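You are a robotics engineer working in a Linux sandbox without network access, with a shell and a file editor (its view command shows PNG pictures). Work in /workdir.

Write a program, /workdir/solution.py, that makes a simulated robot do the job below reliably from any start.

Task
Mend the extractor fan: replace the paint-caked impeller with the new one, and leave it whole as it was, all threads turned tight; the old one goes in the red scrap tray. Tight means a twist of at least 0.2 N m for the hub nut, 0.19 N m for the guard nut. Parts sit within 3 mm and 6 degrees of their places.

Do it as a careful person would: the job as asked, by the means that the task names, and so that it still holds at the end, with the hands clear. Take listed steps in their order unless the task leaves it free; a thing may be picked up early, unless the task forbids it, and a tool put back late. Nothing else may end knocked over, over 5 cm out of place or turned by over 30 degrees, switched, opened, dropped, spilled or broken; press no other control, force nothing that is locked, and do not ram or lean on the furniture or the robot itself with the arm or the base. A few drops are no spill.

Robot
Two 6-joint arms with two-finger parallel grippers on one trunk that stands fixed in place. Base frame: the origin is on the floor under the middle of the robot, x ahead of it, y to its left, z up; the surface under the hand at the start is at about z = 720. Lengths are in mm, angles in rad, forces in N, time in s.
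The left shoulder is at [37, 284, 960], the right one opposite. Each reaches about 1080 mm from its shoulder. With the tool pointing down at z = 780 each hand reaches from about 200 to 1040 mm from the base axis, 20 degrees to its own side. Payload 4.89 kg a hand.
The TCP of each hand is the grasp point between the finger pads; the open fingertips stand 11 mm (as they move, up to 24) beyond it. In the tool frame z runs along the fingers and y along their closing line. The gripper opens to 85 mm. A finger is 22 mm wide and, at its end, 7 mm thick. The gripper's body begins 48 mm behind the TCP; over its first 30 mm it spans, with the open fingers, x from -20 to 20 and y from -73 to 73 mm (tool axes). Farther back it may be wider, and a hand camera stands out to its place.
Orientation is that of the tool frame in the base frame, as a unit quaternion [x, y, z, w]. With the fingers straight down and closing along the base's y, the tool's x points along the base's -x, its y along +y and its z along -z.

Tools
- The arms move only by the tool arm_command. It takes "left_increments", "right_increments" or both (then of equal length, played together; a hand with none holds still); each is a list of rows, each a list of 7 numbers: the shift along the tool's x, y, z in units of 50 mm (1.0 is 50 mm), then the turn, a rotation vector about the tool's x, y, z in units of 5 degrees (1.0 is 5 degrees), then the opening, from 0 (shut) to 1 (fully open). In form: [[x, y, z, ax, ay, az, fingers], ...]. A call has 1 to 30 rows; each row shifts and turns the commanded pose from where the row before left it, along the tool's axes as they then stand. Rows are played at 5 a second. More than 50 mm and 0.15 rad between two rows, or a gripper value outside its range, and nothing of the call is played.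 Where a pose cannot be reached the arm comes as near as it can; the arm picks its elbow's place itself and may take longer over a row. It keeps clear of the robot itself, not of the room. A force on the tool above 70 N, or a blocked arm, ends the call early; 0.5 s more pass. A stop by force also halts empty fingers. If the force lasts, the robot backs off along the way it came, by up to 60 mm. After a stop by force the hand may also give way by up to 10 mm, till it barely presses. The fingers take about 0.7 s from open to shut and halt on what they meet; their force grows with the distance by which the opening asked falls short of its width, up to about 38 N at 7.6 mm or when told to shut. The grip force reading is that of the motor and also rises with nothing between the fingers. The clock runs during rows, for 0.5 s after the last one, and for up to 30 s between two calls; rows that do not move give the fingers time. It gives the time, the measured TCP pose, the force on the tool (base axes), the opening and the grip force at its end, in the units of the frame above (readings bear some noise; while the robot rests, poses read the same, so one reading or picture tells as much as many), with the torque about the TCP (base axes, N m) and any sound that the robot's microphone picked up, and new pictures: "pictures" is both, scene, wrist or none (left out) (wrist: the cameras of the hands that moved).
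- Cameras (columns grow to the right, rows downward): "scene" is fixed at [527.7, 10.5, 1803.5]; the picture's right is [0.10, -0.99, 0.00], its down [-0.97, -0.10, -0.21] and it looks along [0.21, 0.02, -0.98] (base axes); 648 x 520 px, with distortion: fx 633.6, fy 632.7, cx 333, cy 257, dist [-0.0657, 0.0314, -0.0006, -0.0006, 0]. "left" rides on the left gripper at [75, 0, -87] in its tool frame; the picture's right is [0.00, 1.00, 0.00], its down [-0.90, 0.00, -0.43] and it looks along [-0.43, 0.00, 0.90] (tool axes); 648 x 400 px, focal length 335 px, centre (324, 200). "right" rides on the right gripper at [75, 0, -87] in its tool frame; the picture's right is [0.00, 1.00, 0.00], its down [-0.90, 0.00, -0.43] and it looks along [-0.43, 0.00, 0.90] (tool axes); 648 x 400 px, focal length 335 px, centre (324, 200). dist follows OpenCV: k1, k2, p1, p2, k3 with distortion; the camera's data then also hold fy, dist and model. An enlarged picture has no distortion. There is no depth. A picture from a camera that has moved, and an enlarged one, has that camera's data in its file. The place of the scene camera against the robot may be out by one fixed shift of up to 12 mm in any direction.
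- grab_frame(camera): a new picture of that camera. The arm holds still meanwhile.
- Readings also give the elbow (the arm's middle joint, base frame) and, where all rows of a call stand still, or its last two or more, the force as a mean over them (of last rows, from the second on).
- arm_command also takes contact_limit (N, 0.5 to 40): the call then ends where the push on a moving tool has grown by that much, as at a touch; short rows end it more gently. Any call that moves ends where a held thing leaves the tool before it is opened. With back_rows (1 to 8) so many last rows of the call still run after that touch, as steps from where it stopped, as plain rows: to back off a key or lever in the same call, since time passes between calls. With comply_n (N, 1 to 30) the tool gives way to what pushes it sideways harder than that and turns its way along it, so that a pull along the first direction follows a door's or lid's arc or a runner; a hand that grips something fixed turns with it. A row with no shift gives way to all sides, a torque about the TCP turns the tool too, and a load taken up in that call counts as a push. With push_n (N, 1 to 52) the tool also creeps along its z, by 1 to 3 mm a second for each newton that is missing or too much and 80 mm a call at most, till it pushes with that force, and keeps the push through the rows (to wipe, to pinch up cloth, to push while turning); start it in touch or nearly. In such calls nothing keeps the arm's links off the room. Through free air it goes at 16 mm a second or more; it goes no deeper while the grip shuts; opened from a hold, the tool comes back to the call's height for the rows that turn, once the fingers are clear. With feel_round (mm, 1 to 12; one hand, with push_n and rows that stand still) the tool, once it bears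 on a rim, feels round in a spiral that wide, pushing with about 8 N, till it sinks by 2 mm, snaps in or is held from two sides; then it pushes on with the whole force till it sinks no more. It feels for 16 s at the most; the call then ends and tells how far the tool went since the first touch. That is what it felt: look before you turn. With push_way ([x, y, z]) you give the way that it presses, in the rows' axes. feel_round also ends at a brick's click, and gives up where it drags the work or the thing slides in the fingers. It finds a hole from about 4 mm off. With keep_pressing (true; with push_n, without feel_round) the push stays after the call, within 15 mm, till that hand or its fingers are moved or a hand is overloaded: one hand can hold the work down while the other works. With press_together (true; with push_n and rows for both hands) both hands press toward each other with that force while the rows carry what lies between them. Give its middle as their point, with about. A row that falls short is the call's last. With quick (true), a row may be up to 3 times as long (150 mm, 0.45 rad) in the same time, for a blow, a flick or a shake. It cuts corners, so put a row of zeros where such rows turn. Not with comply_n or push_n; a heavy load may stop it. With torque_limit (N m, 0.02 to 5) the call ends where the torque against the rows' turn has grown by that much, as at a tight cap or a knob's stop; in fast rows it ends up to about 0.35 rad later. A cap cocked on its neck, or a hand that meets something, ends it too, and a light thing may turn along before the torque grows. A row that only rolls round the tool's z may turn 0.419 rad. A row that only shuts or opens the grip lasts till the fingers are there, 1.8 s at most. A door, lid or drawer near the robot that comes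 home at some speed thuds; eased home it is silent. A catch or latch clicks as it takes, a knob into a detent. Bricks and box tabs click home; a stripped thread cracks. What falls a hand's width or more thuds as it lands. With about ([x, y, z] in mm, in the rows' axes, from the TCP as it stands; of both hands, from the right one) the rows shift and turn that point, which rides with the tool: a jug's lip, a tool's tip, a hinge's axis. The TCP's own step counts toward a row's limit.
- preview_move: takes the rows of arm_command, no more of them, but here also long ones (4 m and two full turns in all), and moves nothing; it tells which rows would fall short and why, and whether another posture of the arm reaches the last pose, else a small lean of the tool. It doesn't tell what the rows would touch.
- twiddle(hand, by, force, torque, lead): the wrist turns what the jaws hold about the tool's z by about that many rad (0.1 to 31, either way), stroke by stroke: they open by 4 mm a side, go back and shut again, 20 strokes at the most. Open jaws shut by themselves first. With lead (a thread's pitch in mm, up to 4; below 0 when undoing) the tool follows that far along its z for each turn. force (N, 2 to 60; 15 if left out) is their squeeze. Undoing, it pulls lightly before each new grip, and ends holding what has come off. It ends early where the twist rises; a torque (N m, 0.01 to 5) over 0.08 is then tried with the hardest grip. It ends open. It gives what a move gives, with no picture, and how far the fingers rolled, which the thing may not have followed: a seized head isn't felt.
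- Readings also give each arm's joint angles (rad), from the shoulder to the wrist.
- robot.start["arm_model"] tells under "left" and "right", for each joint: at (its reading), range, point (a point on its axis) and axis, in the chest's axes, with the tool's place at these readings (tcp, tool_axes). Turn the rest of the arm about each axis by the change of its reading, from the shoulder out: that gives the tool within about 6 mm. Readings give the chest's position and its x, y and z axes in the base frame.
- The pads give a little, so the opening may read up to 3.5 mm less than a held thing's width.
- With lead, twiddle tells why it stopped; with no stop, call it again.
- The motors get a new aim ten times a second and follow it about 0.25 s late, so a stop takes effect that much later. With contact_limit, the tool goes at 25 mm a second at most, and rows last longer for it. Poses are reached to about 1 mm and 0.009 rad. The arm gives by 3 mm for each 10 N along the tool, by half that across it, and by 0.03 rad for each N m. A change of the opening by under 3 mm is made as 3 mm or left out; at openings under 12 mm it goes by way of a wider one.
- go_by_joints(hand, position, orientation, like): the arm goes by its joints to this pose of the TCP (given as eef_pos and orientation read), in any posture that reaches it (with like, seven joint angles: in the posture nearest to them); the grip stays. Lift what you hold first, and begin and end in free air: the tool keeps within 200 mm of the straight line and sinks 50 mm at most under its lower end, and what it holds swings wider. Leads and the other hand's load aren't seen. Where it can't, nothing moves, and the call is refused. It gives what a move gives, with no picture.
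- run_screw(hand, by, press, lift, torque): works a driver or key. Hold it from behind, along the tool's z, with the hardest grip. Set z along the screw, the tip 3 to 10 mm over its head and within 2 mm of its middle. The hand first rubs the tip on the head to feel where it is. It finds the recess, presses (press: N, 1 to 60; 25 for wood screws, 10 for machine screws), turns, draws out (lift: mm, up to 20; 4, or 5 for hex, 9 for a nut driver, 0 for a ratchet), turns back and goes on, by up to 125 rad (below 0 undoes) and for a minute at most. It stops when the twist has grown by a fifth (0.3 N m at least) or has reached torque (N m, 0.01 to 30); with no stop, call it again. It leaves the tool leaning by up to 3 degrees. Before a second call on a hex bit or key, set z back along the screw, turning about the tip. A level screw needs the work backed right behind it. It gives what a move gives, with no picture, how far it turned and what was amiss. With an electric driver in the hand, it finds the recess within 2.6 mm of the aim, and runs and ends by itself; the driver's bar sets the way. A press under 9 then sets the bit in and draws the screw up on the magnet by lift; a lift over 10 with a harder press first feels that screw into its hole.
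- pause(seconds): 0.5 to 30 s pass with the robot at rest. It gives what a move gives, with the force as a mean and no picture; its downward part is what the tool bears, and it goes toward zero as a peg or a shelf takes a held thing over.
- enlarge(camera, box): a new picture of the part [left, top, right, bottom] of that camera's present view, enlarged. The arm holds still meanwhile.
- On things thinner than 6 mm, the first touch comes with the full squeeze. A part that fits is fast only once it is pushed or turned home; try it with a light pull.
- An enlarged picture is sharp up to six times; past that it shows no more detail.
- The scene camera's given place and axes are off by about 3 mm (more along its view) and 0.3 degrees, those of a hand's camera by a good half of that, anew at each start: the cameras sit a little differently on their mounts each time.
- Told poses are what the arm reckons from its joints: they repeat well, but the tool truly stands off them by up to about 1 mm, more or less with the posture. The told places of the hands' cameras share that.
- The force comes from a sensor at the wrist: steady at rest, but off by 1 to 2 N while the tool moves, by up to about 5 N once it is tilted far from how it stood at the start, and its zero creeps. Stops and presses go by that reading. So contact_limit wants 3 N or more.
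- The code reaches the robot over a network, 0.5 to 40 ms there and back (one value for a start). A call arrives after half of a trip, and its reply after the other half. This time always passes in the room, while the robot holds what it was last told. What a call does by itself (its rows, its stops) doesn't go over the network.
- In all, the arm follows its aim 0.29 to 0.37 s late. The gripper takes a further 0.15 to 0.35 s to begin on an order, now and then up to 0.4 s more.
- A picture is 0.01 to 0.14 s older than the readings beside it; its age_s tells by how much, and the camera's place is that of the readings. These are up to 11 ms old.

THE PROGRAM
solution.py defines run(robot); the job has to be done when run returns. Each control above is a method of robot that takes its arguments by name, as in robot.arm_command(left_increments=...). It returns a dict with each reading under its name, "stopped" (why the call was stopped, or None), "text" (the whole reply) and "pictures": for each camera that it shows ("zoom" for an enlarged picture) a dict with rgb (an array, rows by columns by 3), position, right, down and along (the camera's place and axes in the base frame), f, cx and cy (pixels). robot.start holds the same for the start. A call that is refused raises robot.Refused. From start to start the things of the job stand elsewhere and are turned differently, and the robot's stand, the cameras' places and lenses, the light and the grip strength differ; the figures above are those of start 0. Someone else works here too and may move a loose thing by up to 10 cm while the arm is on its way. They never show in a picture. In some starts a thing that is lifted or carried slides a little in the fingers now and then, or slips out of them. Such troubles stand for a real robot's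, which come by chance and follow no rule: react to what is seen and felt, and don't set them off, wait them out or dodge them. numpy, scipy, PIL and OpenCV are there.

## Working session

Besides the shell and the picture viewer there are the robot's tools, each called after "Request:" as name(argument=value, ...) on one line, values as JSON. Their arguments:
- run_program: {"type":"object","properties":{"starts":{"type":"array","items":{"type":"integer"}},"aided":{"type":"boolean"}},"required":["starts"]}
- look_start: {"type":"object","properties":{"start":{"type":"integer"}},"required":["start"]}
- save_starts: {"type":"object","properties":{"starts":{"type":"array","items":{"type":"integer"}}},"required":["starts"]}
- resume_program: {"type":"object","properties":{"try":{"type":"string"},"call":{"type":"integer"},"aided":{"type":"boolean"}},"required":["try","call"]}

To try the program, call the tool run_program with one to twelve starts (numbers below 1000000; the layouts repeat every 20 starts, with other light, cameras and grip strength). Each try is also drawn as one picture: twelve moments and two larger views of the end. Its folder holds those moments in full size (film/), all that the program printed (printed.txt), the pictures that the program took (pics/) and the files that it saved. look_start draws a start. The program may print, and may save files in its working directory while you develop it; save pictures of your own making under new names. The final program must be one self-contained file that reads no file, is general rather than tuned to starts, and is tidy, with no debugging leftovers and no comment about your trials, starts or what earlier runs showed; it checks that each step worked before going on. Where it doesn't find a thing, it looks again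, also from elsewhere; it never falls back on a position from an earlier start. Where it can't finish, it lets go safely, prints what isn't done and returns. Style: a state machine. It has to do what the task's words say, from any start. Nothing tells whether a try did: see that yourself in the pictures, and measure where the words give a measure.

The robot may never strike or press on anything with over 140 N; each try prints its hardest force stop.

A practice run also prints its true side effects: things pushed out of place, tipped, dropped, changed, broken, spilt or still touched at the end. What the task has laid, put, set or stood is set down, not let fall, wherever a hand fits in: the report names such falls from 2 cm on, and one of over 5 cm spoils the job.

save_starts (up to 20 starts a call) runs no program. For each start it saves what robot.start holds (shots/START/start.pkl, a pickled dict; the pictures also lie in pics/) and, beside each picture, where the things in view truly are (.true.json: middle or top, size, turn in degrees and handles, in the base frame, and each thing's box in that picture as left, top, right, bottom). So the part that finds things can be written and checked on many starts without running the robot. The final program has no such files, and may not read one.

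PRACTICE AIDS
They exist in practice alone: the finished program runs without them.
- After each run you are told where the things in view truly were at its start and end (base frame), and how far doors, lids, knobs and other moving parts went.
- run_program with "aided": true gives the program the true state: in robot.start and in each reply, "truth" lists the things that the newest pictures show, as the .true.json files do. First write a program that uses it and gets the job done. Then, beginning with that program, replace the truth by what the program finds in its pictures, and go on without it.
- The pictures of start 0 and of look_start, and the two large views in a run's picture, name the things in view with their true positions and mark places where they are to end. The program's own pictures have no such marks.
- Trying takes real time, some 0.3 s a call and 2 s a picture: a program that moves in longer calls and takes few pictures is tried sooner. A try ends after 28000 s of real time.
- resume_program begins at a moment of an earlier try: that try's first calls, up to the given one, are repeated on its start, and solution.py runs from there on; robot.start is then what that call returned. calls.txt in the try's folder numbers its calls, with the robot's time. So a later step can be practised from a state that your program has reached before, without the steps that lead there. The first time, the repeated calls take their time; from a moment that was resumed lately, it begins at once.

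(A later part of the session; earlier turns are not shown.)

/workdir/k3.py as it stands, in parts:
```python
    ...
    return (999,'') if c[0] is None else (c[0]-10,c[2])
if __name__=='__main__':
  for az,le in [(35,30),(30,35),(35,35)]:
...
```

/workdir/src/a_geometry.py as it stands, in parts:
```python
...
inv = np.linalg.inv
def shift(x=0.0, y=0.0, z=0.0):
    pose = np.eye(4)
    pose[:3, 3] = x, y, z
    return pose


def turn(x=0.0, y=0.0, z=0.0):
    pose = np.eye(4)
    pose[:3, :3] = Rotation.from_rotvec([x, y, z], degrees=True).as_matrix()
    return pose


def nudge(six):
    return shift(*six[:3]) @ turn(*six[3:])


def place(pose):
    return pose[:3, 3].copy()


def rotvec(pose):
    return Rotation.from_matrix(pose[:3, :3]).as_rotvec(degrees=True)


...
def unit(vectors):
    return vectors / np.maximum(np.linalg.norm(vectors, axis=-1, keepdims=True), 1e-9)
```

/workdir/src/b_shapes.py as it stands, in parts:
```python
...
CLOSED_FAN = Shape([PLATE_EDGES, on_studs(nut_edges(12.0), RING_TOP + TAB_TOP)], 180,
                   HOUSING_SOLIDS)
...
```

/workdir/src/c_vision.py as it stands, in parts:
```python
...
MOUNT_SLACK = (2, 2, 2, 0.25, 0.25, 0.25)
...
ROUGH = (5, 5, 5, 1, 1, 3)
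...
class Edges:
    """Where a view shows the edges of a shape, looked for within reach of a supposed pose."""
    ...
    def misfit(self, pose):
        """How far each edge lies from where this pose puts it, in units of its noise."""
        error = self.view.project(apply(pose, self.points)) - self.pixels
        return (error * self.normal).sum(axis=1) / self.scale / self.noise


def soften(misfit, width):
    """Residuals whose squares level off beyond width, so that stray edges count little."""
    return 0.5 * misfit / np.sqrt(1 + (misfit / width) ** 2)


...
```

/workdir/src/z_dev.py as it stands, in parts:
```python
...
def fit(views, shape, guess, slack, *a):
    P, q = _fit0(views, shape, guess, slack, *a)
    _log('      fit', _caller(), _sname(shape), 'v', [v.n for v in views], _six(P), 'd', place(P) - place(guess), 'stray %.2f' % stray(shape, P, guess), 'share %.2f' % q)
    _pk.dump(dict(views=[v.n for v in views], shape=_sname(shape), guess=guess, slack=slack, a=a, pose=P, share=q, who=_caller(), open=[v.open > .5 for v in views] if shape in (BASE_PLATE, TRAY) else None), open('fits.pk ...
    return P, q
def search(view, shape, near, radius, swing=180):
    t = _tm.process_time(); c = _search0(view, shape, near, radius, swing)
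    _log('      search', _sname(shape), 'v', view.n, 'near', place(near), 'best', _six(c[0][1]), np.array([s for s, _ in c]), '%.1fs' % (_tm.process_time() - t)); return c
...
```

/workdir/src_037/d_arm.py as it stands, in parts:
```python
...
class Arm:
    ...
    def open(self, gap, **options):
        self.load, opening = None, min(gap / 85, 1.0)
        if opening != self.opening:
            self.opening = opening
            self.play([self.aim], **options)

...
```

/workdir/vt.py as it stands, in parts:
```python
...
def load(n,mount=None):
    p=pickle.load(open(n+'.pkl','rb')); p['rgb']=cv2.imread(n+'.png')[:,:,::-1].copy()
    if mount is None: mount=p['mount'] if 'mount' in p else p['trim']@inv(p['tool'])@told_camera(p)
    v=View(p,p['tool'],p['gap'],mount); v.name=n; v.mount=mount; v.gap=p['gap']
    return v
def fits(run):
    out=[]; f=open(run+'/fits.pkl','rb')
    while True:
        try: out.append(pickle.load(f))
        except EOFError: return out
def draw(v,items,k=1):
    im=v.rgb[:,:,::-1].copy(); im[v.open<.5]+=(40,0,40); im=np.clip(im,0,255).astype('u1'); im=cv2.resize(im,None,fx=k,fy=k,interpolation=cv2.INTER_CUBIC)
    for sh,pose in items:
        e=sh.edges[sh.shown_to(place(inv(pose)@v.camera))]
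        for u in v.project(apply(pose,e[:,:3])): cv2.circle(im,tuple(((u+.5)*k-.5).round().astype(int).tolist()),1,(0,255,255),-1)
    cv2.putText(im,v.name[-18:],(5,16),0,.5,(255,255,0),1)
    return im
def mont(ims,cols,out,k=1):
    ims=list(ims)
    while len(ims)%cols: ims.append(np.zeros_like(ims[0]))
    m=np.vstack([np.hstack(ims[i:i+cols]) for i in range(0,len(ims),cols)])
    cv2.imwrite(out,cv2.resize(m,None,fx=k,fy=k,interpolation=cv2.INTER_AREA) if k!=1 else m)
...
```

```bash
cd /workdir && cat src/a_geometry.py src/b_shapes.py src/d_arm.py
```

```text
"""Replace the impeller of the extractor fan.

The guard nuts, the guard, the hub nut and the old impeller come off in turn; the old impeller goes
into the scrap tray, and the fan is built up again round the new one. Parts are found by fitting
their edges in the hand cameras' pictures; seats and threads are checked by touch, pull and twist.
"""

from contextlib import suppress
from dataclasses import dataclass
from functools import cache, partial

import cv2
import numpy as np
from scipy.ndimage import maximum_filter1d
from scipy.optimize import least_squares
from scipy.spatial.transform import Rotation

# ---------------------------------------------------------------------------------------------
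# Geometry. Poses are 4 x 4 matrices; lengths are in mm and angles in degrees.
# ---------------------------------------------------------------------------------------------

inv = np.linalg.inv


def shift(x=0.0, y=0.0, z=0.0):
    pose = np.eye(4)
    pose[:3, 3] = x, y, z
    return pose


def turn(x=0.0, y=0.0, z=0.0):
    pose = np.eye(4)
    pose[:3, :3] = Rotation.from_rotvec([x, y, z], degrees=True).as_matrix()
    return pose


def nudge(six):
    return shift(*six[:3]) @ turn(*six[3:])


def place(pose):
    return pose[:3, 3].copy()


def rotvec(pose):
    return Rotation.from_matrix(pose[:3, :3]).as_rotvec(degrees=True)


def heading(pose):
    return np.degrees(np.arctan2(pose[1, 0], pose[0, 0]))


def tilt(pose):
    return np.degrees(np.arccos(np.clip(pose[2, 2], -1, 1)))


def level(pose):
    return shift(*place(pose)) @ turn(z=heading(pose))


def apply(pose, points):
    return np.asarray(points, float) @ pose[:3, :3].T + pose[:3, 3]


def apart(a, b):
    """Distance between two poses as seen from above."""
    return np.hypot(*(a[:2, 3] - b[:2, 3]))


def line(start, goal, pace):
    """Poses from after start up to goal, at most pace and 8 degrees apart."""
    offset, swing = place(goal) - place(start), rotvec(inv(start) @ goal)
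    count = int(max(np.linalg.norm(offset) / pace, np.linalg.norm(swing) / 8)) + 1
    return [shift(*offset * share) @ start @ turn(*swing * share)
            for share in np.arange(1, count + 1) / count]


def wrap(angle, period=360.0):
    return (angle + period / 2) % period - period / 2


def unit(vectors):
    return vectors / np.maximum(np.linalg.norm(vectors, axis=-1, keepdims=True), 1e-9)


# ---------------------------------------------------------------------------------------------
# Shapes. Each part has its origin under its middle, on what it stands on.
# ---------------------------------------------------------------------------------------------

STUD_SPAN = 86.0
PLATE_TOP = 4.0
RING_TOP, STUD_TOP = 74.0, 83.0
MOTOR_TOP, SHAFT_TOP = 28.0, 59.0
TAB_TOP, BOSS_TOP = 3.0, 18.0
NUT_TOP, KNURL, HUB_TOP = 16.0, 11.0, 24.0
BORE, COLLAR = 3.3, 8.0
TRAY_FLOOR, TRAY_TOP = 4.0, 30.0
UPRIGHT, UPSIDE_DOWN, ON_SIDE = range(3)


def circle(radius, z, count, x=0.0):
    """Edge points as rows of place and direction."""
    angle = np.linspace(0, 2 * np.pi, count, endpoint=False)
    cos, sin, zero = np.cos(angle), np.sin(angle), np.zeros(count)
    return np.column_stack([x + radius * cos, radius * sin, zero + z, -sin, cos, zero])


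def chain(corners, spacing):
    corners = np.array(corners, float)
    rows = []
    for start, end in zip(corners, corners[1:]):
        count = max(1, round(np.linalg.norm(end - start) / spacing))
        rows += [[*(start + (end - start) * (i + 0.5) / count), *unit(end - start)]
                 for i in range(count)]
    return np.array(rows)


def moved(pose, edges):
    return np.hstack([apply(pose, edges[:, :3]), edges[:, 3:] @ pose[:3, :3].T])


def repeated(edges, count):
    return np.vstack([moved(turn(z=360 * i / count), edges) for i in range(count)])


class Shape:
    """The edges of a part, and upright cylinders (x, radius, top) of it that may hide them."""

    def __init__(self, edges, period, solids=()):
        self.edges = np.vstack(edges)
        self.period = period
        self.solids = solids
        self.radius = np.hypot(*self.edges[:, :2].T).max()
        self.height = self.edges[:, 2].max()

    def shown_to(self, eye):
        points = self.edges[:, :3]
        ray = eye - points
        shown = np.ones(len(points), bool)
        for x, radius, top in self.solids:
            rise = np.clip((top - points[:, 2]) / np.maximum(ray[:, 2], 1), 0, 1)
            path = points[:, :2] + np.linspace(0, 1, 12)[:, None, None] * rise[:, None] * ray[:, :2]
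            inside = (np.linalg.norm(path - [x, 0], axis=2) < radius).any(axis=0)
            shown &= ~(inside & (points[:, 2] < top - 2))
        return shown


class LyingNut(Shape):
    """A nut on its side, collar towards -x. Only its outline shows, which moves with the eye."""

    def __init__(self, radius):
        self.drums = [(radius + 0.8, 0.5, KNURL - 0.5), (COLLAR, KNURL - 1, NUT_TOP)]
        self.axis = shift(KNURL / 2, 0, radius) @ turn(y=-90)
        edges = []
        for r, low, high in self.drums:
            flank = chain([(r, 0, low), (r, 0, high)], 2)
            edges += [circle(r, low, 36), circle(r, high, 36), repeated(flank, 24)]
        super().__init__([moved(self.axis, np.vstack(edges))], 360)

    def shown_to(self, eye):
        points = apply(inv(self.axis), self.edges[:, :3])
        rays = unit(apply(inv(self.axis), eye) - points)
        x, y, z = (points + np.arange(-28, 28, 0.7)[:, None, None] * rays).T
        out = np.hypot(x, y)
        inside = [(out < r - 0.12) & (z > low) & (z < high) for r, low, high in self.drums]
        return ~np.any(inside, axis=(0, 2))


def stray(shape, a, b):
    """How far the edges of a shape lie apart between two poses, at the most."""
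    points = shape.edges[:, :3] if shape.period else [[0, 0, 0], [0, 0, NUT_TOP]]
    return np.linalg.norm(apply(a, points) - apply(b, points), axis=1).max()


def blade_edges():
    half = [(20, 8.6), (49.6, 18.1), (52, 18.3), (55, 17.5), (58.4, 14.5), (60.8, 8.9), (62.1, 2)]
    outline = half + [(u, -v) for u, v in reversed(half)]
    return repeated(chain([(u, v, 8.6 + 0.28 * v) for u, v in outline], 6), 5)


def box_edges(x, y, z, corner):
    return repeated(np.vstack([chain([(x, corner - y, z), (x, y - corner, z)], 6),
                               chain([(x - corner, y, z), (corner - x, y, z)], 6)]), 2)


def nut_edges(radius):
    return np.vstack([circle(BORE, NUT_TOP, 24), circle(radius, NUT_TOP, 36)])


def nut_postures(radius):
    """A nut standing on its collar, as it should; upside down; and on its side."""
    underside = [circle(BORE, NUT_TOP, 24), circle(COLLAR, NUT_TOP, 28), circle(radius, KNURL, 36)]
    return [Shape([nut_edges(radius)], None), Shape(underside, None, [(0, COLLAR + 0.5, NUT_TOP)]),
            LyingNut(radius)]


def on_studs(edges, z):
    return repeated(moved(shift(STUD_SPAN, 0, z), edges), 2)


PLATE_EDGES = box_edges(100, 80, PLATE_TOP, 3)
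TAB_EDGES = np.vstack([circle(4.0, 0, 20),
                       chain([(-10, 9.8, 0), (12, 9.8, 0), (12, -9.8, 0), (-10, -9.8, 0)], 4)])
HOUSING_SOLIDS = [(0, 76, RING_TOP + 5), (STUD_SPAN, 16, RING_TOP + 10),
                  (-STUD_SPAN, 16, RING_TOP + 10)]

CLOSED_FAN = Shape([PLATE_EDGES, on_studs(nut_edges(12.0), RING_TOP + TAB_TOP)], 180,
                   HOUSING_SOLIDS)
BASE_PLATE = Shape([PLATE_EDGES], 180, HOUSING_SOLIDS)
GUARD = Shape([on_studs(TAB_EDGES, TAB_TOP - 0.6), circle(20, BOSS_TOP - 1.6, 40)], 180,
              [(0, 21, BOSS_TOP)])
GUARD_NUT, HUB_NUT = nut_postures(12.0), nut_postures(12.9)
IMPELLER = Shape([blade_edges(), circle(4.3, HUB_TOP, 24), circle(19, HUB_TOP, 40)], 72,
                 [(0, 20, HUB_TOP)])
TRAY = Shape([box_edges(82, 82, TRAY_TOP, 12)], 90)


# ---------------------------------------------------------------------------------------------
# Parts and arms.
# ---------------------------------------------------------------------------------------------

DOWN = turn(y=180)
STROKE_END = 157.5
TOUCH, YIELD = 4.0, 1.0     # N


class Setback(Exception):
    """A step went wrong in a way that a fresh attempt may mend."""


@dataclass(eq=False)
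class Part:
    name: str
    postures: list              # the shapes that it may show, the proper one first
    top: float
    red: bool = None
    width: float = 0.0          # between the fingers
    depth: float = 0.0          # of the fingertips under its top
    seat: np.ndarray = None     # its place in the housing
    peg: float = 0.0            # top of the stud or shaft that it goes over, in the housing
    spot: tuple = None          # where it is put aside, from the fan
    seated: bool = False
    pose: np.ndarray = None     # where it was last known to be
    posture: int = 0

    @property
    def shape(self):
        return self.postures[self.posture]

    @property
    def height(self):
        """Of its highest point, over the floor."""
        lean = self.shape.radius * np.sin(np.radians(tilt(self.pose)))
        return place(self.pose)[2] + self.top + lean

    def hull(self, pose):
        """Points of a body that encloses the part."""
        edges = self.shape.edges[:, :3] * [1, 1, 0]
        rim = circle(0.75 * self.shape.radius, 0, 16)[:, :3]
        foot = np.vstack([edges + 3 * unit(edges), rim])
        up = np.array([0, 0, self.top])
        return apply(pose, np.vstack([foot, foot + up / 2, edges / 2 + up]))


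class Arm:
    """An arm with its gripper and its camera.

    stance is the tool's orientation at work, heel how far its lowest point lies off its axis.
    """

    def __init__(self, robot, side, stance, heel, home):
        self.robot, self.side, self.stance, self.heel = robot, side, stance, heel
        self.reply = start = robot.start
        self.base = np.add(start["chest position"], start["arm_model"][side]["point"][0])
        self.home = shift(*home) @ stance
        self.aim = self.pose
        self.opening = 1.0
        self.mount = inv(self.pose) @ told_camera(start["pictures"][side])
        self.finder = View(start["pictures"][side], np.eye(4), self.gap, self.mount)
        self.load, self.held, self.span = None, None, None

    def reading(self, name):
        return self.reply[f"{self.side}_{name}"]

    @property
    def pose(self):
        pose = shift(*self.reading("eef_pos"))
        pose[:3, :3] = Rotation.from_quat(self.reading("orientation")).as_matrix()
        return pose

    @property
    def gap(self):
        return self.reading("finger_gap")

    @property
    def roll(self):
        return np.degrees(self.reading("joint angles")[-1])

    @property
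    def yaw(self):
        return heading(self.aim @ inv(self.stance))

    @property
    def torque(self):
        return self.reading("wrist_torque")[2]

    def pause(self):
        self.reply = self.robot.pause(seconds=0.5)

    def play(self, poses, **options):
        """Go through poses, one to a row; tells whether a limit in options ended the move."""
        poses = [self.aim] + [shift(*place(pose).round(1) - place(pose)) @ pose for pose in poses]
        steps = [inv(a) @ b for a, b in zip(poses, poses[1:])]
        rows = [[*(place(step) / 50).tolist(), *(rotvec(step) / 5).tolist(), float(self.opening)]
                for step in steps]
        for first in range(0, len(rows), 30):
            self.reply = self.robot.arm_command(
                **{f"{self.side}_increments": rows[first:first + 30]}, pictures="none", **options)
            if self.reply["stopped"]:
                break
        stopped = self.reply["stopped"]
        self.aim = self.pose if stopped or "comply_n" in options else poses[-1]
        if self.load:
            self.check_load(stopped)
        if stopped and not any(option.endswith("limit") for option in options):
            raise Setback(f"the {self.side} arm was {stopped}")
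        return bool(stopped)

    def check_load(self, stopped):
        part = self.load
        part.pose = self.pose @ self.held
        if stopped and "left the tool" in stopped:
            self.pause()
        if self.gap < self.span - 7:
            self.load, part.seated = None, False
            raise Setback(f"the {part.name} slipped out of the fingers")

    def move(self, *goals, pace=40.0, **options):
        """Go through the goals in straight lines, by at most pace in each row."""
        poses = [self.aim]
        for goal in goals:
            poses += line(poses[-1], goal, pace)
        return self.play(poses[1:], **options)

    def rise(self, height, **options):
        return self.move(shift(z=height) @ self.aim, **options)

    def settle(self, goal):
        """Come down on a goal several times, each time with the mean error so far taken out."""
        for count in (2, 3, 4):
            self.move(shift(z=8) @ goal, goal, pace=15)
            error = inv(self.aim) @ self.pose
            self.aim = self.aim @ nudge(np.append(place(error), rotvec(error)) / count)
        self.move(goal)

    def twist(self, angle, lead=0.0, **options):
        """Roll the wrist, clockwise as the tool looks, and advance by lead for each full turn."""
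        angles = np.linspace(0, angle, int(abs(angle) / 23) + 2)[1:]
        poses = [self.aim @ shift(z=lead * a / 360) @ turn(z=a) for a in angles]
        return self.play(poses, **options)

    def roll_to(self, roll, lead=0.0, **options):
        return self.twist(roll - self.roll, lead, **options)

    def open(self, gap, **options):
        self.load, opening = None, min(gap / 85, 1.0)
        if opening != self.opening:
            self.opening = opening
            self.play([self.aim], **options)

    def shut_on(self, part):
        self.open(0, comply_n=YIELD)
        narrowest = NUT_TOP if part.posture == ON_SIDE else part.width
        if not narrowest - 5 < self.gap < part.width + 5:
            raise Setback(f"the fingers missed the {part.name}")
        self.load, self.held, self.span = part, inv(self.pose) @ part.pose, self.gap

    def look(self, part=None):
        """A view from the hand's camera; of a part, enlarged round its last known place."""
        self.pause()
        if part is None:
            picture = self.robot.grab_frame(camera=self.side)["pictures"][self.side]
        else:
            middle = apply(inv(self.pose) @ part.pose, [0, 0, part.top])
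            half = (part.shape.radius + 14) * self.finder.scale(middle) * np.array([1.62, 1])
            size = np.array(self.finder.open.shape[::-1])
            half = np.minimum(half, size / 2)
            centre = np.clip(self.finder.project(middle), half, size - half)
            box = [int(edge) for edge in (*(centre - half), *(centre + half))]
            picture = self.robot.enlarge(camera=self.side, box=box)["pictures"]["zoom"]
        view = View(picture, self.pose, self.gap, self.mount)
        if self.load and self.load is not part:
            view.cover(self.load.hull(self.load.pose))
        return view
```

```bash
cd /workdir && cat src/z_dev.py vt.py build.sh; grep -h "CALIB" runs/0{28,30,36,37,38,40,41}_start*/log.txt | awk '{print $NF}' | paste - - 2>/dev/null | head -0
```

```text
# ======================= development wrapper =======================
import pickle as _pk, time as _tm, traceback as _tb, sys as _sys, os as _os
np.set_printoptions(suppress=True, precision=2, linewidth=220)
_LOG = open('log.txt', 'w'); _T0 = _tm.time(); _N = [0]; _TRUTH = {}; _CALLS = [0]
_os.makedirs('v', exist_ok=True)
def _log(*a): print(*a, file=_LOG, flush=True)
def _six(P): return np.r_[place(P), tilt(P), heading(P)]
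def _note(r):
    seen = {}
    for o in r.get('truth') or []:
        n = o['name']; k = seen[n] = seen.get(n, -1) + 1
        if 'centre' not in o: continue
        v = (*o['centre'], o.get('yaw'), o.get('tilt'))
        if n == 'guard nut': n += str(k)
        if _TRUTH.get(n) != v: _log('            T', n, v)
        _TRUTH[n] = v
def _caller():
    f = _sys._getframe(2); names = []
    while f and len(names) < 3:
        if f.f_code.co_name not in ('_w', 'move', 'rise', 'twist', '_play', '_look', '<lambda>', '<genexpr>', '<listcomp>'): names.append(f.f_code.co_name)
        f = f.f_back
    return '<'.join(names[:2])
_play0 = Arm.play
def _play(self, steps, **o):
    want = steps[-1]
    try: return _play0(self, steps, **o)
    finally:
        r = self.reply
        _log('  #%d %s %-26s t=%.1f n%d' % (_CALLS[0], self.side[0], _caller(), r['clock'], len(steps)), place(self.pose), 'e', (place(self.pose) - place(want)).round(1),
             rotvec(self.pose @ inv(want)).round(1), 'F', self.reading('contact_force'), 'Tz', self.reading('wrist_torque')[2], 'gap', self.gap, 'j6 %.0f' % self.roll, (r['stopped'] or '')[:90])
        _note(r)
Arm.play = _play
_vinit = View.__init__
def _vi(self, picture, tool, gap, mount):
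    _vinit(self, picture, tool, gap, mount); self.n = _N[0]; _N[0] += 1
    p = {k: v for k, v in picture.items() if k != 'rgb'}; p.update(tool=tool, gap=gap, mount=mount, truth=None)
    _pk.dump(p, open('v/%03d.pkl' % self.n, 'wb')); cv2.imwrite('v/%03d.png' % self.n, np.asarray(picture['rgb'])[:, :, ::-1])
View.__init__ = _vi
def _sname(s): return next(k if v is s else '%s[%d]' % (k, v.index(s)) for k, v in globals().items() if v is s or (k.endswith('_NUT') and s in v))
_fit0, _search0, _cal0 = fit, search, calibrate
def fit(views, shape, guess, slack, *a):
    P, q = _fit0(views, shape, guess, slack, *a)
    _log('      fit', _caller(), _sname(shape), 'v', [v.n for v in views], _six(P), 'd', place(P) - place(guess), 'stray %.2f' % stray(shape, P, guess), 'share %.2f' % q)
    _pk.dump(dict(views=[v.n for v in views], shape=_sname(shape), guess=guess, slack=slack, a=a, pose=P, share=q, who=_caller(), open=[v.open > .5 for v in views] if shape in (BASE_PLATE, TRAY) else None), open('fits.pkl', 'ab'))
    return P, q
def search(view, shape, near, radius, swing=180):
    t = _tm.process_time(); c = _search0(view, shape, near, radius, swing)
    _log('      search', _sname(shape), 'v', view.n, 'near', place(near), 'best', _six(c[0][1]), np.array([s for s, _ in c]), '%.1fs' % (_tm.process_time() - t)); return c
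def calibrate(views, shape, guess, slack):
    T, P, q = _cal0(views, shape, guess, slack); _log('      CALIB', place(T), rotvec(T), _six(P), 'share %.2f' % q); return T, P, q
_states0 = Repair.states
def _states(self):
    def w(name, f):
        def g():
            _log('== STATE', name, 'call', _CALLS[0], 'real %.0f' % (_tm.time() - _T0))
            _pk.dump(_snapshot(self, name), open('v/state_%04d.pkl' % _CALLS[0], 'wb'))
            try: f()
            except Exception as e: _log('!! SETBACK', name, ':', repr(e)); raise
        return name, g
    S = [w(*s) for s in _states0(self)]
    if RESUME:
        name = _restore(self, RESUME); S = S[[n for n, _ in S].index(name):]
    if LAST: S = S[:[n for n, _ in S].index(LAST) + 1]
    return S
Repair.states = _states
def _snapshot(s, name):
    return dict(name=name, calls=_CALLS[0], bench=s.bench.tolist(), arms=[(a.aim.tolist(), a.mount.tolist(), float(a.opening)) for a in (s.right, s.left)],
                parts=[(None if p.pose is None else p.pose.tolist(), None if p.seat is None else p.seat.tolist(), p.seated, p.posture) for p in s.parts])
def _restore(s, d):
    s.bench = np.array(d['bench']); _CALLS[0] = d['calls']
    for a, (aim, m, o) in zip((s.right, s.left), d['arms']): a.aim, a.mount, a.opening = np.array(aim), np.array(m), o
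    for p, (pose, seat, seated, sh) in zip(s.parts, d['parts']):
        p.pose = None if pose is None else np.array(pose); p.seat = p.seat if seat is None else np.array(seat); p.seated = seated; p.posture = sh if isinstance(sh, int) else 0
    s.housing.postures = [BASE_PLATE]
    return d['name']
class _Robot:
    def __init__(s, r):
        s._r = r; s.Refused = r.Refused; s.start = dict(r.start)
        if RESUME:
            s.start['pictures'] = {c: r.grab_frame(camera=c)['pictures'][c] for c in ('left', 'right')}
            s.start.update({k: v for k, v in r.pause(seconds=.5).items() if k != 'pictures'})
            s.start.setdefault('arm_model', {'right': {'point': [[60, -420, 0]]}, 'left': {'point': [[60, 420, 0]]}})
    def __getattr__(s, n):
        f = getattr(s._r, n)
        def g(**k): _CALLS[0] += 1; return f(**k)
        return g
_run0 = run
def run(robot):
    _note(robot.start)
    try: _run0(_Robot(robot))
    except Exception: _log(_tb.format_exc()); raise
    _log('== END real %.0f' % (_tm.time() - _T0))
RESUME = None
LAST = None

# ---- drop tests (practice only) ----
DROPTEST = None
_ARMED = [None]
_play1 = Arm.play
def _play_drop(self, poses, **o):
    a = _ARMED[0]
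    if a and self.load and not o and len(poses) > 4:
        near = [i for i, p in enumerate(poses) if a['lo'] <= apart(p @ self.held, a['centre']) < a['hi'] and (i == 0 or apart(p, poses[i - 1]) > 5)]
        if near:
            k = max(int(a['rng'].choice(near)) - 2, 0); _ARMED[0] = None
            part = self.load; P = [self.aim] + poses[:k + 4]
            steps = [inv(x) @ y for x, y in zip(P, P[1:])]
            rows = [[*(place(s) / 50).tolist(), *(rotvec(s) / 5).tolist(), 0.0 if i < k else (part.width + 12) / 85] for i, s in enumerate(steps)]
            self.reply = self.robot.arm_command(**{self.side + '_increments': rows[:30]}, pictures='none')
            self.aim = self.pose
            self.reply = self.robot.arm_command(**{self.side + '_increments': [[0] * 7]}, pictures='none')
            part.pose = self.pose @ self.held; self.load, part.seated = None, False
            _note(self.reply); _log('   DROP', part.name, 'row', k, 'hand at', place(self.pose) - place(a['centre']))
            raise Setback('the %s slipped out of the fingers' % part.name)
    return _play1(self, poses, **o)
Arm.play = _play_drop
_states1 = _states0
def _states0(self):
    S = _states1(self)
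    if not DROPTEST: return S
    seed = int(_os.getcwd().split('start')[-1]) if 'start' in _os.getcwd() else int(abs(self.right.pose[0, 3]) * 10)
    rng = np.random.default_rng(seed); kind, count = DROPTEST[seed % len(DROPTEST)]
    part, upto, lo, hi = dict(first=(self.guard_nuts[0], 4, 0, 125), second=(self.guard_nuts[1], 5, 0, 125), guard=(self.guard, 6, 0, 190),
                              hub=(self.hub_nut, 7, 0, 110), old=(self.old, 8, 0, 150), tray=(self.old, 8, 0, 150))[kind]
    _log('DROPTEST', kind)
    def test(todo):
        if kind == 'tray':
            arm = self.left; self.go_home(self.right); self.find(arm, self.tray, self.bench @ TRAY_AREA); self.pick(arm, part)
            if todo:
                todo.pop(); self.lift(arm); _ARMED[0] = dict(centre=self.tray.pose, lo=lo, hi=hi, rng=rng); self.travel(arm, self.holding_at(arm, self.tray.pose))
            _ARMED[0] = None; self.put_aside(arm); return
        arm = self.right; self.visit_housing(); self.pick(arm, part)
        if part in self.nuts: self.unscrew(part)
        if todo:
            todo.pop(); a = dict(centre=self.housing.pose, lo=lo, hi=hi, rng=rng)
            if rng.random() < .5: _ARMED[0] = a
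            self.bring_to_seat(part); _ARMED[0] = a
        try: self.put_aside(arm)
        finally: _ARMED[0] = None
    return S[:upto] + [('drop test %d' % i, partial(test, [1])) for i in range(count)] + S[-1:]
import pickle,glob,time,os
for f in ('a_geometry','b_shapes','c_vision'): exec(open(f'/workdir/src/{f}.py').read())
np.set_printoptions(suppress=True,precision=2,linewidth=200)
def load(n,mount=None):
    p=pickle.load(open(n+'.pkl','rb')); p['rgb']=cv2.imread(n+'.png')[:,:,::-1].copy()
    if mount is None: mount=p['mount'] if 'mount' in p else p['trim']@inv(p['tool'])@told_camera(p)
    v=View(p,p['tool'],p['gap'],mount); v.name=n; v.mount=mount; v.gap=p['gap']
    return v
def fits(run):
    out=[]; f=open(run+'/fits.pkl','rb')
    while True:
        try: out.append(pickle.load(f))
        except EOFError: return out
def draw(v,items,k=1):
    im=v.rgb[:,:,::-1].copy(); im[v.open<.5]+=(40,0,40); im=np.clip(im,0,255).astype('u1'); im=cv2.resize(im,None,fx=k,fy=k,interpolation=cv2.INTER_CUBIC)
    for sh,pose in items:
        e=sh.edges[sh.shown_to(place(inv(pose)@v.camera))]
        for u in v.project(apply(pose,e[:,:3])): cv2.circle(im,tuple(((u+.5)*k-.5).round().astype(int).tolist()),1,(0,255,255),-1)
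    cv2.putText(im,v.name[-18:],(5,16),0,.5,(255,255,0),1)
    return im
def mont(ims,cols,out,k=1):
    ims=list(ims)
    while len(ims)%cols: ims.append(np.zeros_like(ims[0]))
    m=np.vstack([np.hstack(ims[i:i+cols]) for i in range(0,len(ims),cols)])
    cv2.imwrite(out,cv2.resize(m,None,fx=k,fy=k,interpolation=cv2.INTER_AREA) if k!=1 else m)
def six(P): return np.r_[place(P),tilt(P),heading(P)]
#!/bin/bash
# ./build.sh final | dev [extra python line]
cd /workdir
cat src/a_*.py src/b_*.py src/c_*.py src/d_*.py src/e_*.py > solution.py
if [ "$1" = dev ]; then cat src/z_dev.py >> solution.py; echo "$2" >> solution.py; fi
python3 -m py_compile solution.py && python3 -m pyflakes solution.py 2>/dev/null | headgrep: runs/028_start*/log.txt: No such file or directory
```

```bash
cd /workdir && python3 - <<'E'
import glob,re
R=[];L=[]
for f in sorted(glob.glob('runs/0[2-4]*_start*/log.txt')):
    c=[l for l in open(f) if 'CALIB' in l]
    if len(c)>=2:
        R.append((float(c[0].split()[-1]),f)); L.append((float(c[1].split()[-1]),f,c[1].strip()))
R.sort();L.sort()
print(len(R)); print([r[0] for r in R[:20]]); print([r[0] for r in L])
for l in L[:8]: print(l)
E
python3 - <<'E'
import os; os.chdir('/workdir')
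exec(open('vt.py').read())
F=[f for f in fits('runs/041_start50') if f['views'][0] in (7,8)]
ims=[draw(load('runs/041_start50/v/%03d'%f['views'][0]),[(CLOSED_FAN,f['pose'])],k=1.5) for f in F]
mont(ims,1,'/tmp/a.png')
E
```

```text
108
[0.72, 0.72, 0.74, 0.74, 0.76, 0.76, 0.76, 0.76, 0.77, 0.77, 0.78, 0.78, 0.78, 0.78, 0.79, 0.79, 0.79, 0.79, 0.79, 0.8]
[0.54, 0.68, 0.69, 0.69, 0.69, 0.7, 0.7, 0.7, 0.7, 0.7, 0.7, 0.71, 0.71, 0.71, 0.72, 0.72, 0.73, 0.73, 0.73, 0.73, 0.74, 0.74, 0.75, 0.75, 0.75, 0.75, 0.75, 0.75, 0.75, 0.76, 0.76, 0.76, 0.77, 0.77, 0.77, 0.77, 0.77, 0.77, 0.78, 0.78, 0.78, 0.78, 0.78, 0.78, 0.79, 0.79, 0.79, 0.8, 0.8, 0.8, 0.8, 0.8, 0.8, 0.8, 0.81, 0.81, 0.81, 0.81, 0.81, 0.81, 0.82, 0.82, 0.82, 0.83, 0.83, 0.84, 0.84, 0.84, 0.84, 0.84, 0.85, 0.85, 0.85, 0.85, 0.85, 0.85, 0.85, 0.85, 0.85, 0.86, 0.86, 0.86, 0.86, 0.86, 0.86, 0.87, 0.87, 0.87, 0.87, 0.87, 0.87, 0.87, 0.88, 0.88, 0.88, 0.88, 0.88, 0.88, 0.88, 0.89, 0.89, 0.89, 0.89, 0.89, 0.89, 0.9, 0.9, 0.91]
(0.54, 'runs/041_start50/log.txt', 'CALIB [ 3.43 -0.62  2.51] [ 0.06  0.66 -0.07] [ 775.13 -143.98  727.84    0.    -89.98] share 0.54')
(0.68, 'runs/027_start61/log.txt', 'CALIB [ 3.07  0.59 -4.97] [ 0.03 -0.09  0.03] [824.36 -45.53 727.03   0.   -89.93] share 0.68')
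(0.69, 'runs/030_start82/log.txt', 'CALIB [-0.27 -0.79  0.04] [ 0.08 -0.06  0.13] [824.89 -94.72 727.7    0.   -89.96] share 0.69')
(0.69, 'runs/038_start113/log.txt', 'CALIB [-1.39 -0.98 -0.3 ] [-0.03  0.04 -0.06] [ 824.93 -144.89  727.55    0.    -89.87] share 0.69')
(0.69, 'runs/041_start49/log.txt', 'CALIB [-2.28 -1.3  -1.95] [-0.1   0.11  0.39] [775.3  -94.72 727.71   0.   -90.14] share 0.69')
(0.7, 'runs/036_start289/log.txt', 'CALIB [ 1.44 -1.03 -2.17] [-0.07 -0.03  0.27] [774.79 -94.67 727.57   0.   -90.09] share 0.70')
(0.7, 'runs/038_start103/log.txt', 'CALIB [ 0.5  -0.71 -2.42] [-0.1  -0.06  0.19] [825.38 -45.49 727.44   0.   -90.07] share 0.70')
(0.7, 'runs/038_start106/log.txt', 'CALIB [ 0.78 -1.75  0.08] [0.06 0.   0.05] [ 775.09 -144.86  727.34    0.    -89.81] share 0.70')
```

View /tmp/a.png

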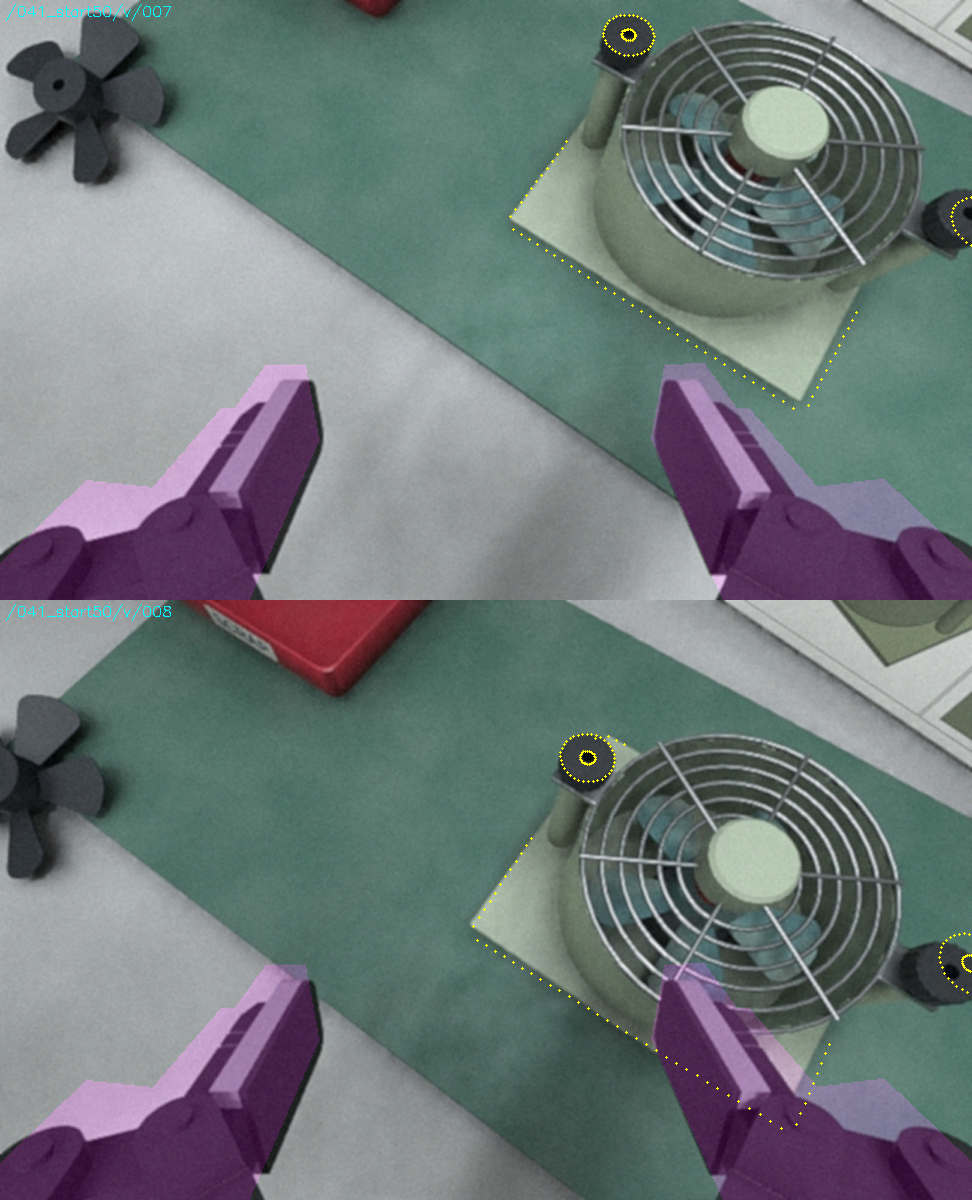

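```bash
cd /workdir && nproc && cat > exp/cal2.py <<'E'
import os,re,sys; os.chdir('/workdir')
exec(open('vt.py').read())
from multiprocessing import Pool
def first_poses_old(view,shape,guess):
    return fit([view], shape, search(view, shape, guess, 12, 3)[0][1], ROUGH, (3, 1.2))
def first_poses_new(view,shape,guess):
    c=[fit([view], shape, search(view, shape, shift(z=z)@guess, 14, 2)[0][1], ROUGH, (3, 1.2)) for z in (-6,-3,0,3,6)]
    return max(c,key=lambda x:x[1])
def cal(views, shape, guess, slack, first):
    slack, change = np.concatenate([MOUNT_SLACK, slack]), np.zeros(12)
    def outcome(trial):
        return nudge((trial * slack)[:6]), guess @ nudge((trial * slack)[6:])
    def apparent(trial):
        trim, pose = outcome(trial)
        return [view.tool @ inv(view.tool @ trim) @ pose for view in views]
    def misfits(trial):
        return np.concatenate([edges.misfit(pose) for edges, pose in zip(found, apparent(trial))])
    poses = [first(view,shape,guess)[0] for view in views]
    for reach, width in ((0.8, 20), (2.0, 4), (0.8, 1.5)):
        found = [Edges(view, shape, pose, reach) for view, pose in zip(views, poses)]
        change = least_squares(lambda trial: np.append(soften(misfits(trial), width), trial), change, method="lm").x
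        poses = apparent(change)
    share = (np.abs(misfits(change)) < 2.5).sum() / max(sum(edges.visible for edges in found), 1)
    return *outcome(change), share
def one(run):
    try:
        F=[f for f in fits(run) if f['who'].startswith('calibrate')]
        lines=[l for l in open(run+'/log.txt') if 'CALIB' in l]
        num=lambda l:[float(x) for x in re.findall(r'-?\d+\.?\d*',l)]
        h=num(lines[0])[6:11]; H=shift(*h[:3])@turn(z=h[4])
        ids=[f['views'][0] for f in F]
        R=[load(run+'/v/%03d'%i) for i in ids[:4]]; L=[load(run+'/v/%03d'%i) for i in ids[4:6]]
        out=[]
        for first in (first_poses_old,first_poses_new):
            T,P,q=cal(L,CLOSED_FAN,H,(0.3,0.3,0.3,0.01,0.01,0.05),first); out.append(np.r_[place(T),rotvec(T),q])
        return run,out
    except Exception as e: return run,repr(e)
if __name__=='__main__':
    runs=sorted(r for r in glob.glob('runs/0[2-4]*_start*') if os.path.exists(r+'/fits.pkl') and int(r[5:8])>=27)
    with Pool(4) as p:
        res=p.map(one,runs)
    n=0
    for run,o in res:
        if isinstance(o,str): print(run,o); continue
        n+=1
        if np.abs(o[0][:3]-o[1][:3]).max()>.5 or min(o[0][-1],o[1][-1])<.69: print(run,o[0],o[1])
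    print(n, np.std([o[1] for r,o in res if not isinstance(o,str)],axis=0))
E
time python3 exp/cal2.py
```

```text
2
runs/029_start76 ValueError('need at least one array to concatenate')
runs/030_start82 [-0.34 -0.81  0.04  0.07 -0.05  0.12  0.68] [-0.35 -0.79  0.05  0.07 -0.04  0.13  0.7 ]
runs/038_start113 [-1.36 -0.97 -0.28 -0.03  0.04 -0.06  0.69] [-1.36 -0.97 -0.28 -0.03  0.04 -0.06  0.69]
runs/041_start49 [-2.28 -1.27 -2.   -0.09  0.11  0.39  0.69] [-2.26 -1.29 -1.96 -0.1   0.11  0.39  0.68]
runs/041_start50 [ 5.5  -1.34 -3.5   0.36  0.04  0.19  0.72] [ 5.76 -2.25 -3.79  0.11 -0.05  0.06  0.72]
96 [1.7  1.23 1.79 0.12 0.13 0.13 0.06]
real	0m26.651s
user	0m50.714s
sys	0m1.303s
```

```bash
cd /workdir && cat > exp/cal3.py <<'E'
import os,re,sys; os.chdir('/workdir')
src=open('exp/cal2.py').read().split("def one(run)")[0]; exec(src)
def first_wide(view,shape,guess):
    return fit([view], shape, search(view, shape, guess, 14, 2)[0][1], ROUGH, (6, 3, 1.2))
def first_best_score(view,shape,guess):
    s,p=max((search(view, shape, shift(z=z)@guess, 14, 0)[0] for z in (-8,-6,-4,-2,0,2,4,6,8)),key=lambda x:x[0])
    return fit([view], shape, p, ROUGH, (3, 1.2))
def first_fit0(view,shape,guess):
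    c=[fit([view], shape, search(view, shape, shift(z=z)@guess, 14, 0)[0][1], ROUGH, (3, 1.2)) for z in (-8,-4,0,4,8)]
    return max(c,key=lambda x:x[1])
V=[first_poses_old,first_wide,first_best_score,first_fit0]
def one(run):
    try:
        F=[f for f in fits(run) if f['who'].startswith('calibrate')]
        lines=[l for l in open(run+'/log.txt') if 'CALIB' in l]
        num=lambda l:[float(x) for x in re.findall(r'-?\d+\.?\d*',l)]
        h=num(lines[0])[6:11]; H=shift(*h[:3])@turn(z=h[4])
        ids=[f['views'][0] for f in F]
        L=[load(run+'/v/%03d'%i) for i in ids[4:6]]
        sl=(0.3,0.3,0.3,0.01,0.01,0.05)
        T,P,q=cal(L,CLOSED_FAN,H,sl,first_poses_new); M=T@L[0].mount
        rng=np.random.default_rng(int(run.split('start')[1])); out=[]
        for k in range(2):
            d=unit(rng.normal(size=3))*7
            M2=M@nudge(np.r_[d,rng.normal(size=3)*.25])
            L2=[load(run+'/v/%03d'%i,M2) for i in ids[4:6]]
            row=[]
            for first in V:
                T2,_,q2=cal(L2,CLOSED_FAN,H,sl,first); e=np.linalg.norm(place(T2@M2)-place(M)); row.append((e,q2-q,q2))
            out.append(row)
        return out
    except Exception as e: return []
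if __name__=='__main__':
    runs=sorted(r for r in glob.glob('runs/0[2-4]*_start*') if os.path.exists(r+'/fits.pkl') and int(r[5:8])>=30)
    with Pool(2) as p: res=np.array(sum(p.map(one,runs),[]))
    for k,f in enumerate(V):
        r=res[:,k]; print(f.__name__,len(r),'e>2.5',(r[:,0]>2.5).sum(),'q<.6',(r[:,2]<.6).sum(),'bad but accepted',((r[:,0]>3)&(r[:,2]>.6)).sum(),'median e %.2f'%np.median(r[:,0]))
E
time python3 exp/cal3.py
```

```text
first_poses_old 168 e>2.5 10 q<.6 17 bad but accepted 2 median e 1.02
first_wide 168 e>2.5 5 q<.6 4 bad but accepted 2 median e 0.89
first_best_score 168 e>2.5 2 q<.6 0 bad but accepted 1 median e 0.85
first_fit0 168 e>2.5 2 q<.6 0 bad but accepted 1 median e 0.84
real	1m30.303s
user	2m51.521s
sys	0m1.014s
```

```bash
cd /workdir && grep -n -B14 -A3 "forearm\|other arm" runs/041_start54/log.txt | grep -v "search\| T " | cut -c1-260 | head -70; cat runs/041_start54/printed.txt
```

```text
736-      fit recognise<find IMPELLER v [87] [ 631.2   186.67  747.09   16.15 -130.25] d [-0.41  3.44 -1.79] stray 10.05 share 0.64
737-  #502 r _play_drop<open            t=838.8 n1 [486.1   0.3 959. ] e [ 0.  -0.1  0. ] [-0. -0. -0.] F [0.2, -0.4, 0.3] Tz -0.02 gap 58.4 j6 32 
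738-  #503 r _play_drop<travel          t=841.7 n11 [610.7 202.5 835.8] e [-0.3 -0.   0.1] [0.1 0.  0. ] F [0.5, 0.0, 1.0] Tz -0.05 gap 58.4 j6 78 
739-  #506 r _play_drop<measure         t=845.0 n10 [606.6 216.7 843.3] e [-4.4 14.2  7.6] [  1.1  -9.4 -34.8] F [0.7, 1.9, 0.9] Tz -0.1 gap 58.4 j6 38 stopped in row 9 (right hand): the force on the tool passed its limit at 93 N (the reading
740:!! SETBACK drop test 2 : Setback('the right arm was stopped in row 9 (right hand): the force on the tool passed its limit at 93 N (the readings are from after the stop) (forearm on the other arm); the commanded pose is now the measured one')
741-  #507 r _play_drop<open            t=846.2 n1 [607.  215.5 843. ] e [ 0.4 -1.2 -0.3] [0.7 0.  1.1] F [1.0, -0.5, 0.8] Tz -0.04 gap 78.4 j6 37 
742-  #508 r _play_drop<release         t=847.1 n1 [598.8 224.3 870.3] e [-0.9 -1.2 -0.8] [ 0.6 -0.   1.1] F [0.6, 0.3, 0.5] Tz -0.05 gap 78.4 j6 38 
743-== STATE drop test 2 call 508 real 733
744-  #509 r _play_drop<travel          t=848.7 n4 [599.1 224.4 870.7] e [-0.6 -1.1 -0.4] [ 0.5 -0.2  1. ] F [-0.1, -0.3, 0.5] Tz -0.01 gap 78.4 j6 29 
745-  #510 r _play_drop<roll_to         t=849.8 n2 [599.5 224.5 870.6] e [-0.2 -1.  -0.5] [ 0.6 -0.   1.1] F [1.0, 0.0, 0.4] Tz 0.0 gap 78.4 j6 0 
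746-  #511 r _play_drop<travel          t=853.6 n16 [830.1 -91.5 888.2] e [ 5.2  2.7 -3.7] [ 0.7 -0.1  1.3] F [0.3, 0.3, 0.1] Tz 0.01 gap 78.4 j6 12 
747-  #512 r _play_drop<travel          t=854.9 n3 [825.  -93.7 892.3] e [0.1 0.5 0.4] [ 0.1  0.2 -0.2] F [0.7, 0.4, 1.1] Tz -0.01 gap 78.4 j6 14 
748-      fit follow_housing<visit_housing BASE_PLATE v [89] [825.   -94.46 726.88   0.   -90.16] d [ 0.13 -0.29 -0.  ] stray 0.59 share 0.81
749-  #515 r _play_drop<open            t=857.2 n1 [825.1 -93.8 892.4] e [ 0.1 -0.1  0.1] [-0.5 -0.1  0. ] F [0.2, -0.2, 0.5] Tz -0.02 gap 58.4 j6 14 
750-  #516 r _play_drop<travel          t=860.9 n15 [610.7 201.5 833.4] e [-0.3 -1.  -2.3] [-0.3 -0.2  0.1] F [0.1, -0.1, 0.9] Tz -0.03 gap 58.4 j6 78 
751-  #519 r _play_drop<measure         t=864.4 n10 [600.2 216.  840.6] e [-10.8  13.5   4.9] [ -2.7  -7.4 -24.9] F [5.2, 1.1, 12.2] Tz 0.03 gap 58.4 j6 28 stopped in row 10 (right hand): the force on the tool passed its limit at 114 N (the readi
752:!! SETBACK drop test 2 : Setback('the right arm was stopped in row 10 (right hand): the force on the tool passed its limit at 114 N (the readings are from after the stop) (forearm on the other arm); the commanded pose is now the measured one')
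753-  #520 r _play_drop<open            t=867.6 n1 [601.8 213.7 841.6] e [ 1.6 -2.3  1. ] [-0.1  1.9  0.1] F [1.4, -0.4, 1.1] Tz -0.07 gap 78.4 j6 28 
754-  #521 r _play_drop<release         t=868.4 n1 [601.8 213.7 841.7] e [  8.6 -11.8 -26.5] [-0.1  1.9  0.1] F [1.5, -0.2, 1.0] Tz -0.08 gap 78.4 j6 28 
755-== STATE drop test 2 call 521 real 742
756-  #522 r _play_drop<travel          t=869.9 n4 [601.9 214.3 842.6] e [  8.7 -11.2 -25.6] [-0.3  1.6  0.2] F [0.0, -0.5, 0.6] Tz -0.01 gap 78.4 j6 19 
757-  #523 r _play_drop<roll_to         t=870.8 n1 [602.1 213.8 842.2] e [  8.9 -11.7 -26. ] [-0.   1.7  0.1] F [0.9, -0.8, 0.4] Tz 0.0 gap 78.4 j6 0 
758-  #524 r _play_drop<travel          t=874.7 n16 [ 835.1 -105.1  858.1] e [ 10.2 -10.9 -33.8] [0.1 1.7 0.3] F [-0.1, 0.4, 0.3] Tz -0.01 gap 78.4 j6 12 
759-  #525 r _play_drop<travel          t=876.1 n4 [825.3 -93.9 892.4] e [0.4 0.3 0.5] [-0.1 -0.1 -0.3] F [-0.1, -1.0, 0.7] Tz -0.02 gap 78.4 j6 14 
760-      fit follow_housing<visit_housing BASE_PLATE v [91] [824.88 -94.34 726.88   0.   -90.13] d [ 0.02 -0.16 -0.  ] stray 0.35 share 0.85
761-  #528 r _play_drop<open            t=878.5 n1 [825.2 -93.9 892.3] e [-0.1  0.  -0.1] [ 0.   0.1 -0. ] F [0.0, -1.0, 0.6] Tz -0.01 gap 58.4 j6 14 
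762-  #529 r _play_drop<travel          t=882.1 n15 [609.3 200.7 835.8] e [-1.7 -1.8  0.1] [-0.1  0.5  0. ] F [1.0, 0.4, -0.2] Tz -0.05 gap 58.4 j6 78 
763-  #532 r _play_drop<measure         t=885.8 n10 [595.6 215.4 835.5] e [-15.4  12.9  -0.2] [ -5.5  -9.4 -16.8] F [8.0, 5.7, 21.6] Tz -0.36 gap 58.4 j6 21 stopped in row 10 (right hand): the force on the tool passed its limit at 131 N (the readi
764:!! SETBACK drop test 2 : Setback('the right arm was stopped in row 10 (right hand): the force on the tool passed its limit at 131 N (the readings are from after the stop) (forearm on the other arm); the commanded pose is now the measured one')
765-  #533 r _play_drop<open            t=887.1 n1 [600.3 212.6 844.2] e [ 4.7 -2.8  8.7] [0.4 4.7 1.7] F [6.5, 2.8, 11.4] Tz -0.24 gap 78.4 j6 17 
766-  #534 r _play_drop<release         t=888.0 n1 [591.4 221.3 865.1] e [ 4.7 -4.2  2.8] [0.8 2.6 2.1] F [0.0, 0.2, 1.2] Tz -0.04 gap 78.4 j6 19 
767-  #535 r _play_drop<travel          t=889.7 n5 [591.2 222.2 866.1] e [ 4.5 -3.3  3.8] [0.9 2.5 2. ] F [0.6, -0.9, 0.2] Tz -0.02 gap 78.4 j6 9 
While trying to drop test 0: the old impeller slipped out of the fingers.
While trying to drop test 0: the fingers did not get round the old impeller.
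While trying to drop test 1: the old impeller slipped out of the fingers.
While trying to drop test 2: the old impeller slipped out of the fingers.
While trying to drop test 2: the right arm was stopped in row 9 (right hand): the force on the tool passed its limit at 93 N (the readings are from after the stop) (forearm on the other arm); the commanded pose is now the measured one.
While trying to drop test 2: the right arm was stopped in row 10 (right hand): the force on the tool passed its limit at 114 N (the readings are from after the stop) (forearm on the other arm); the commanded pose is now the measured one.
While trying to drop test 2: the right arm was stopped in row 10 (right hand): the force on the tool passed its limit at 131 N (the readings are from after the stop) (forearm on the other arm); the commanded pose is now the measured one.
Not done: drop test 2, drop test 3, drop test 4, drop test 5, drop test 6.
```

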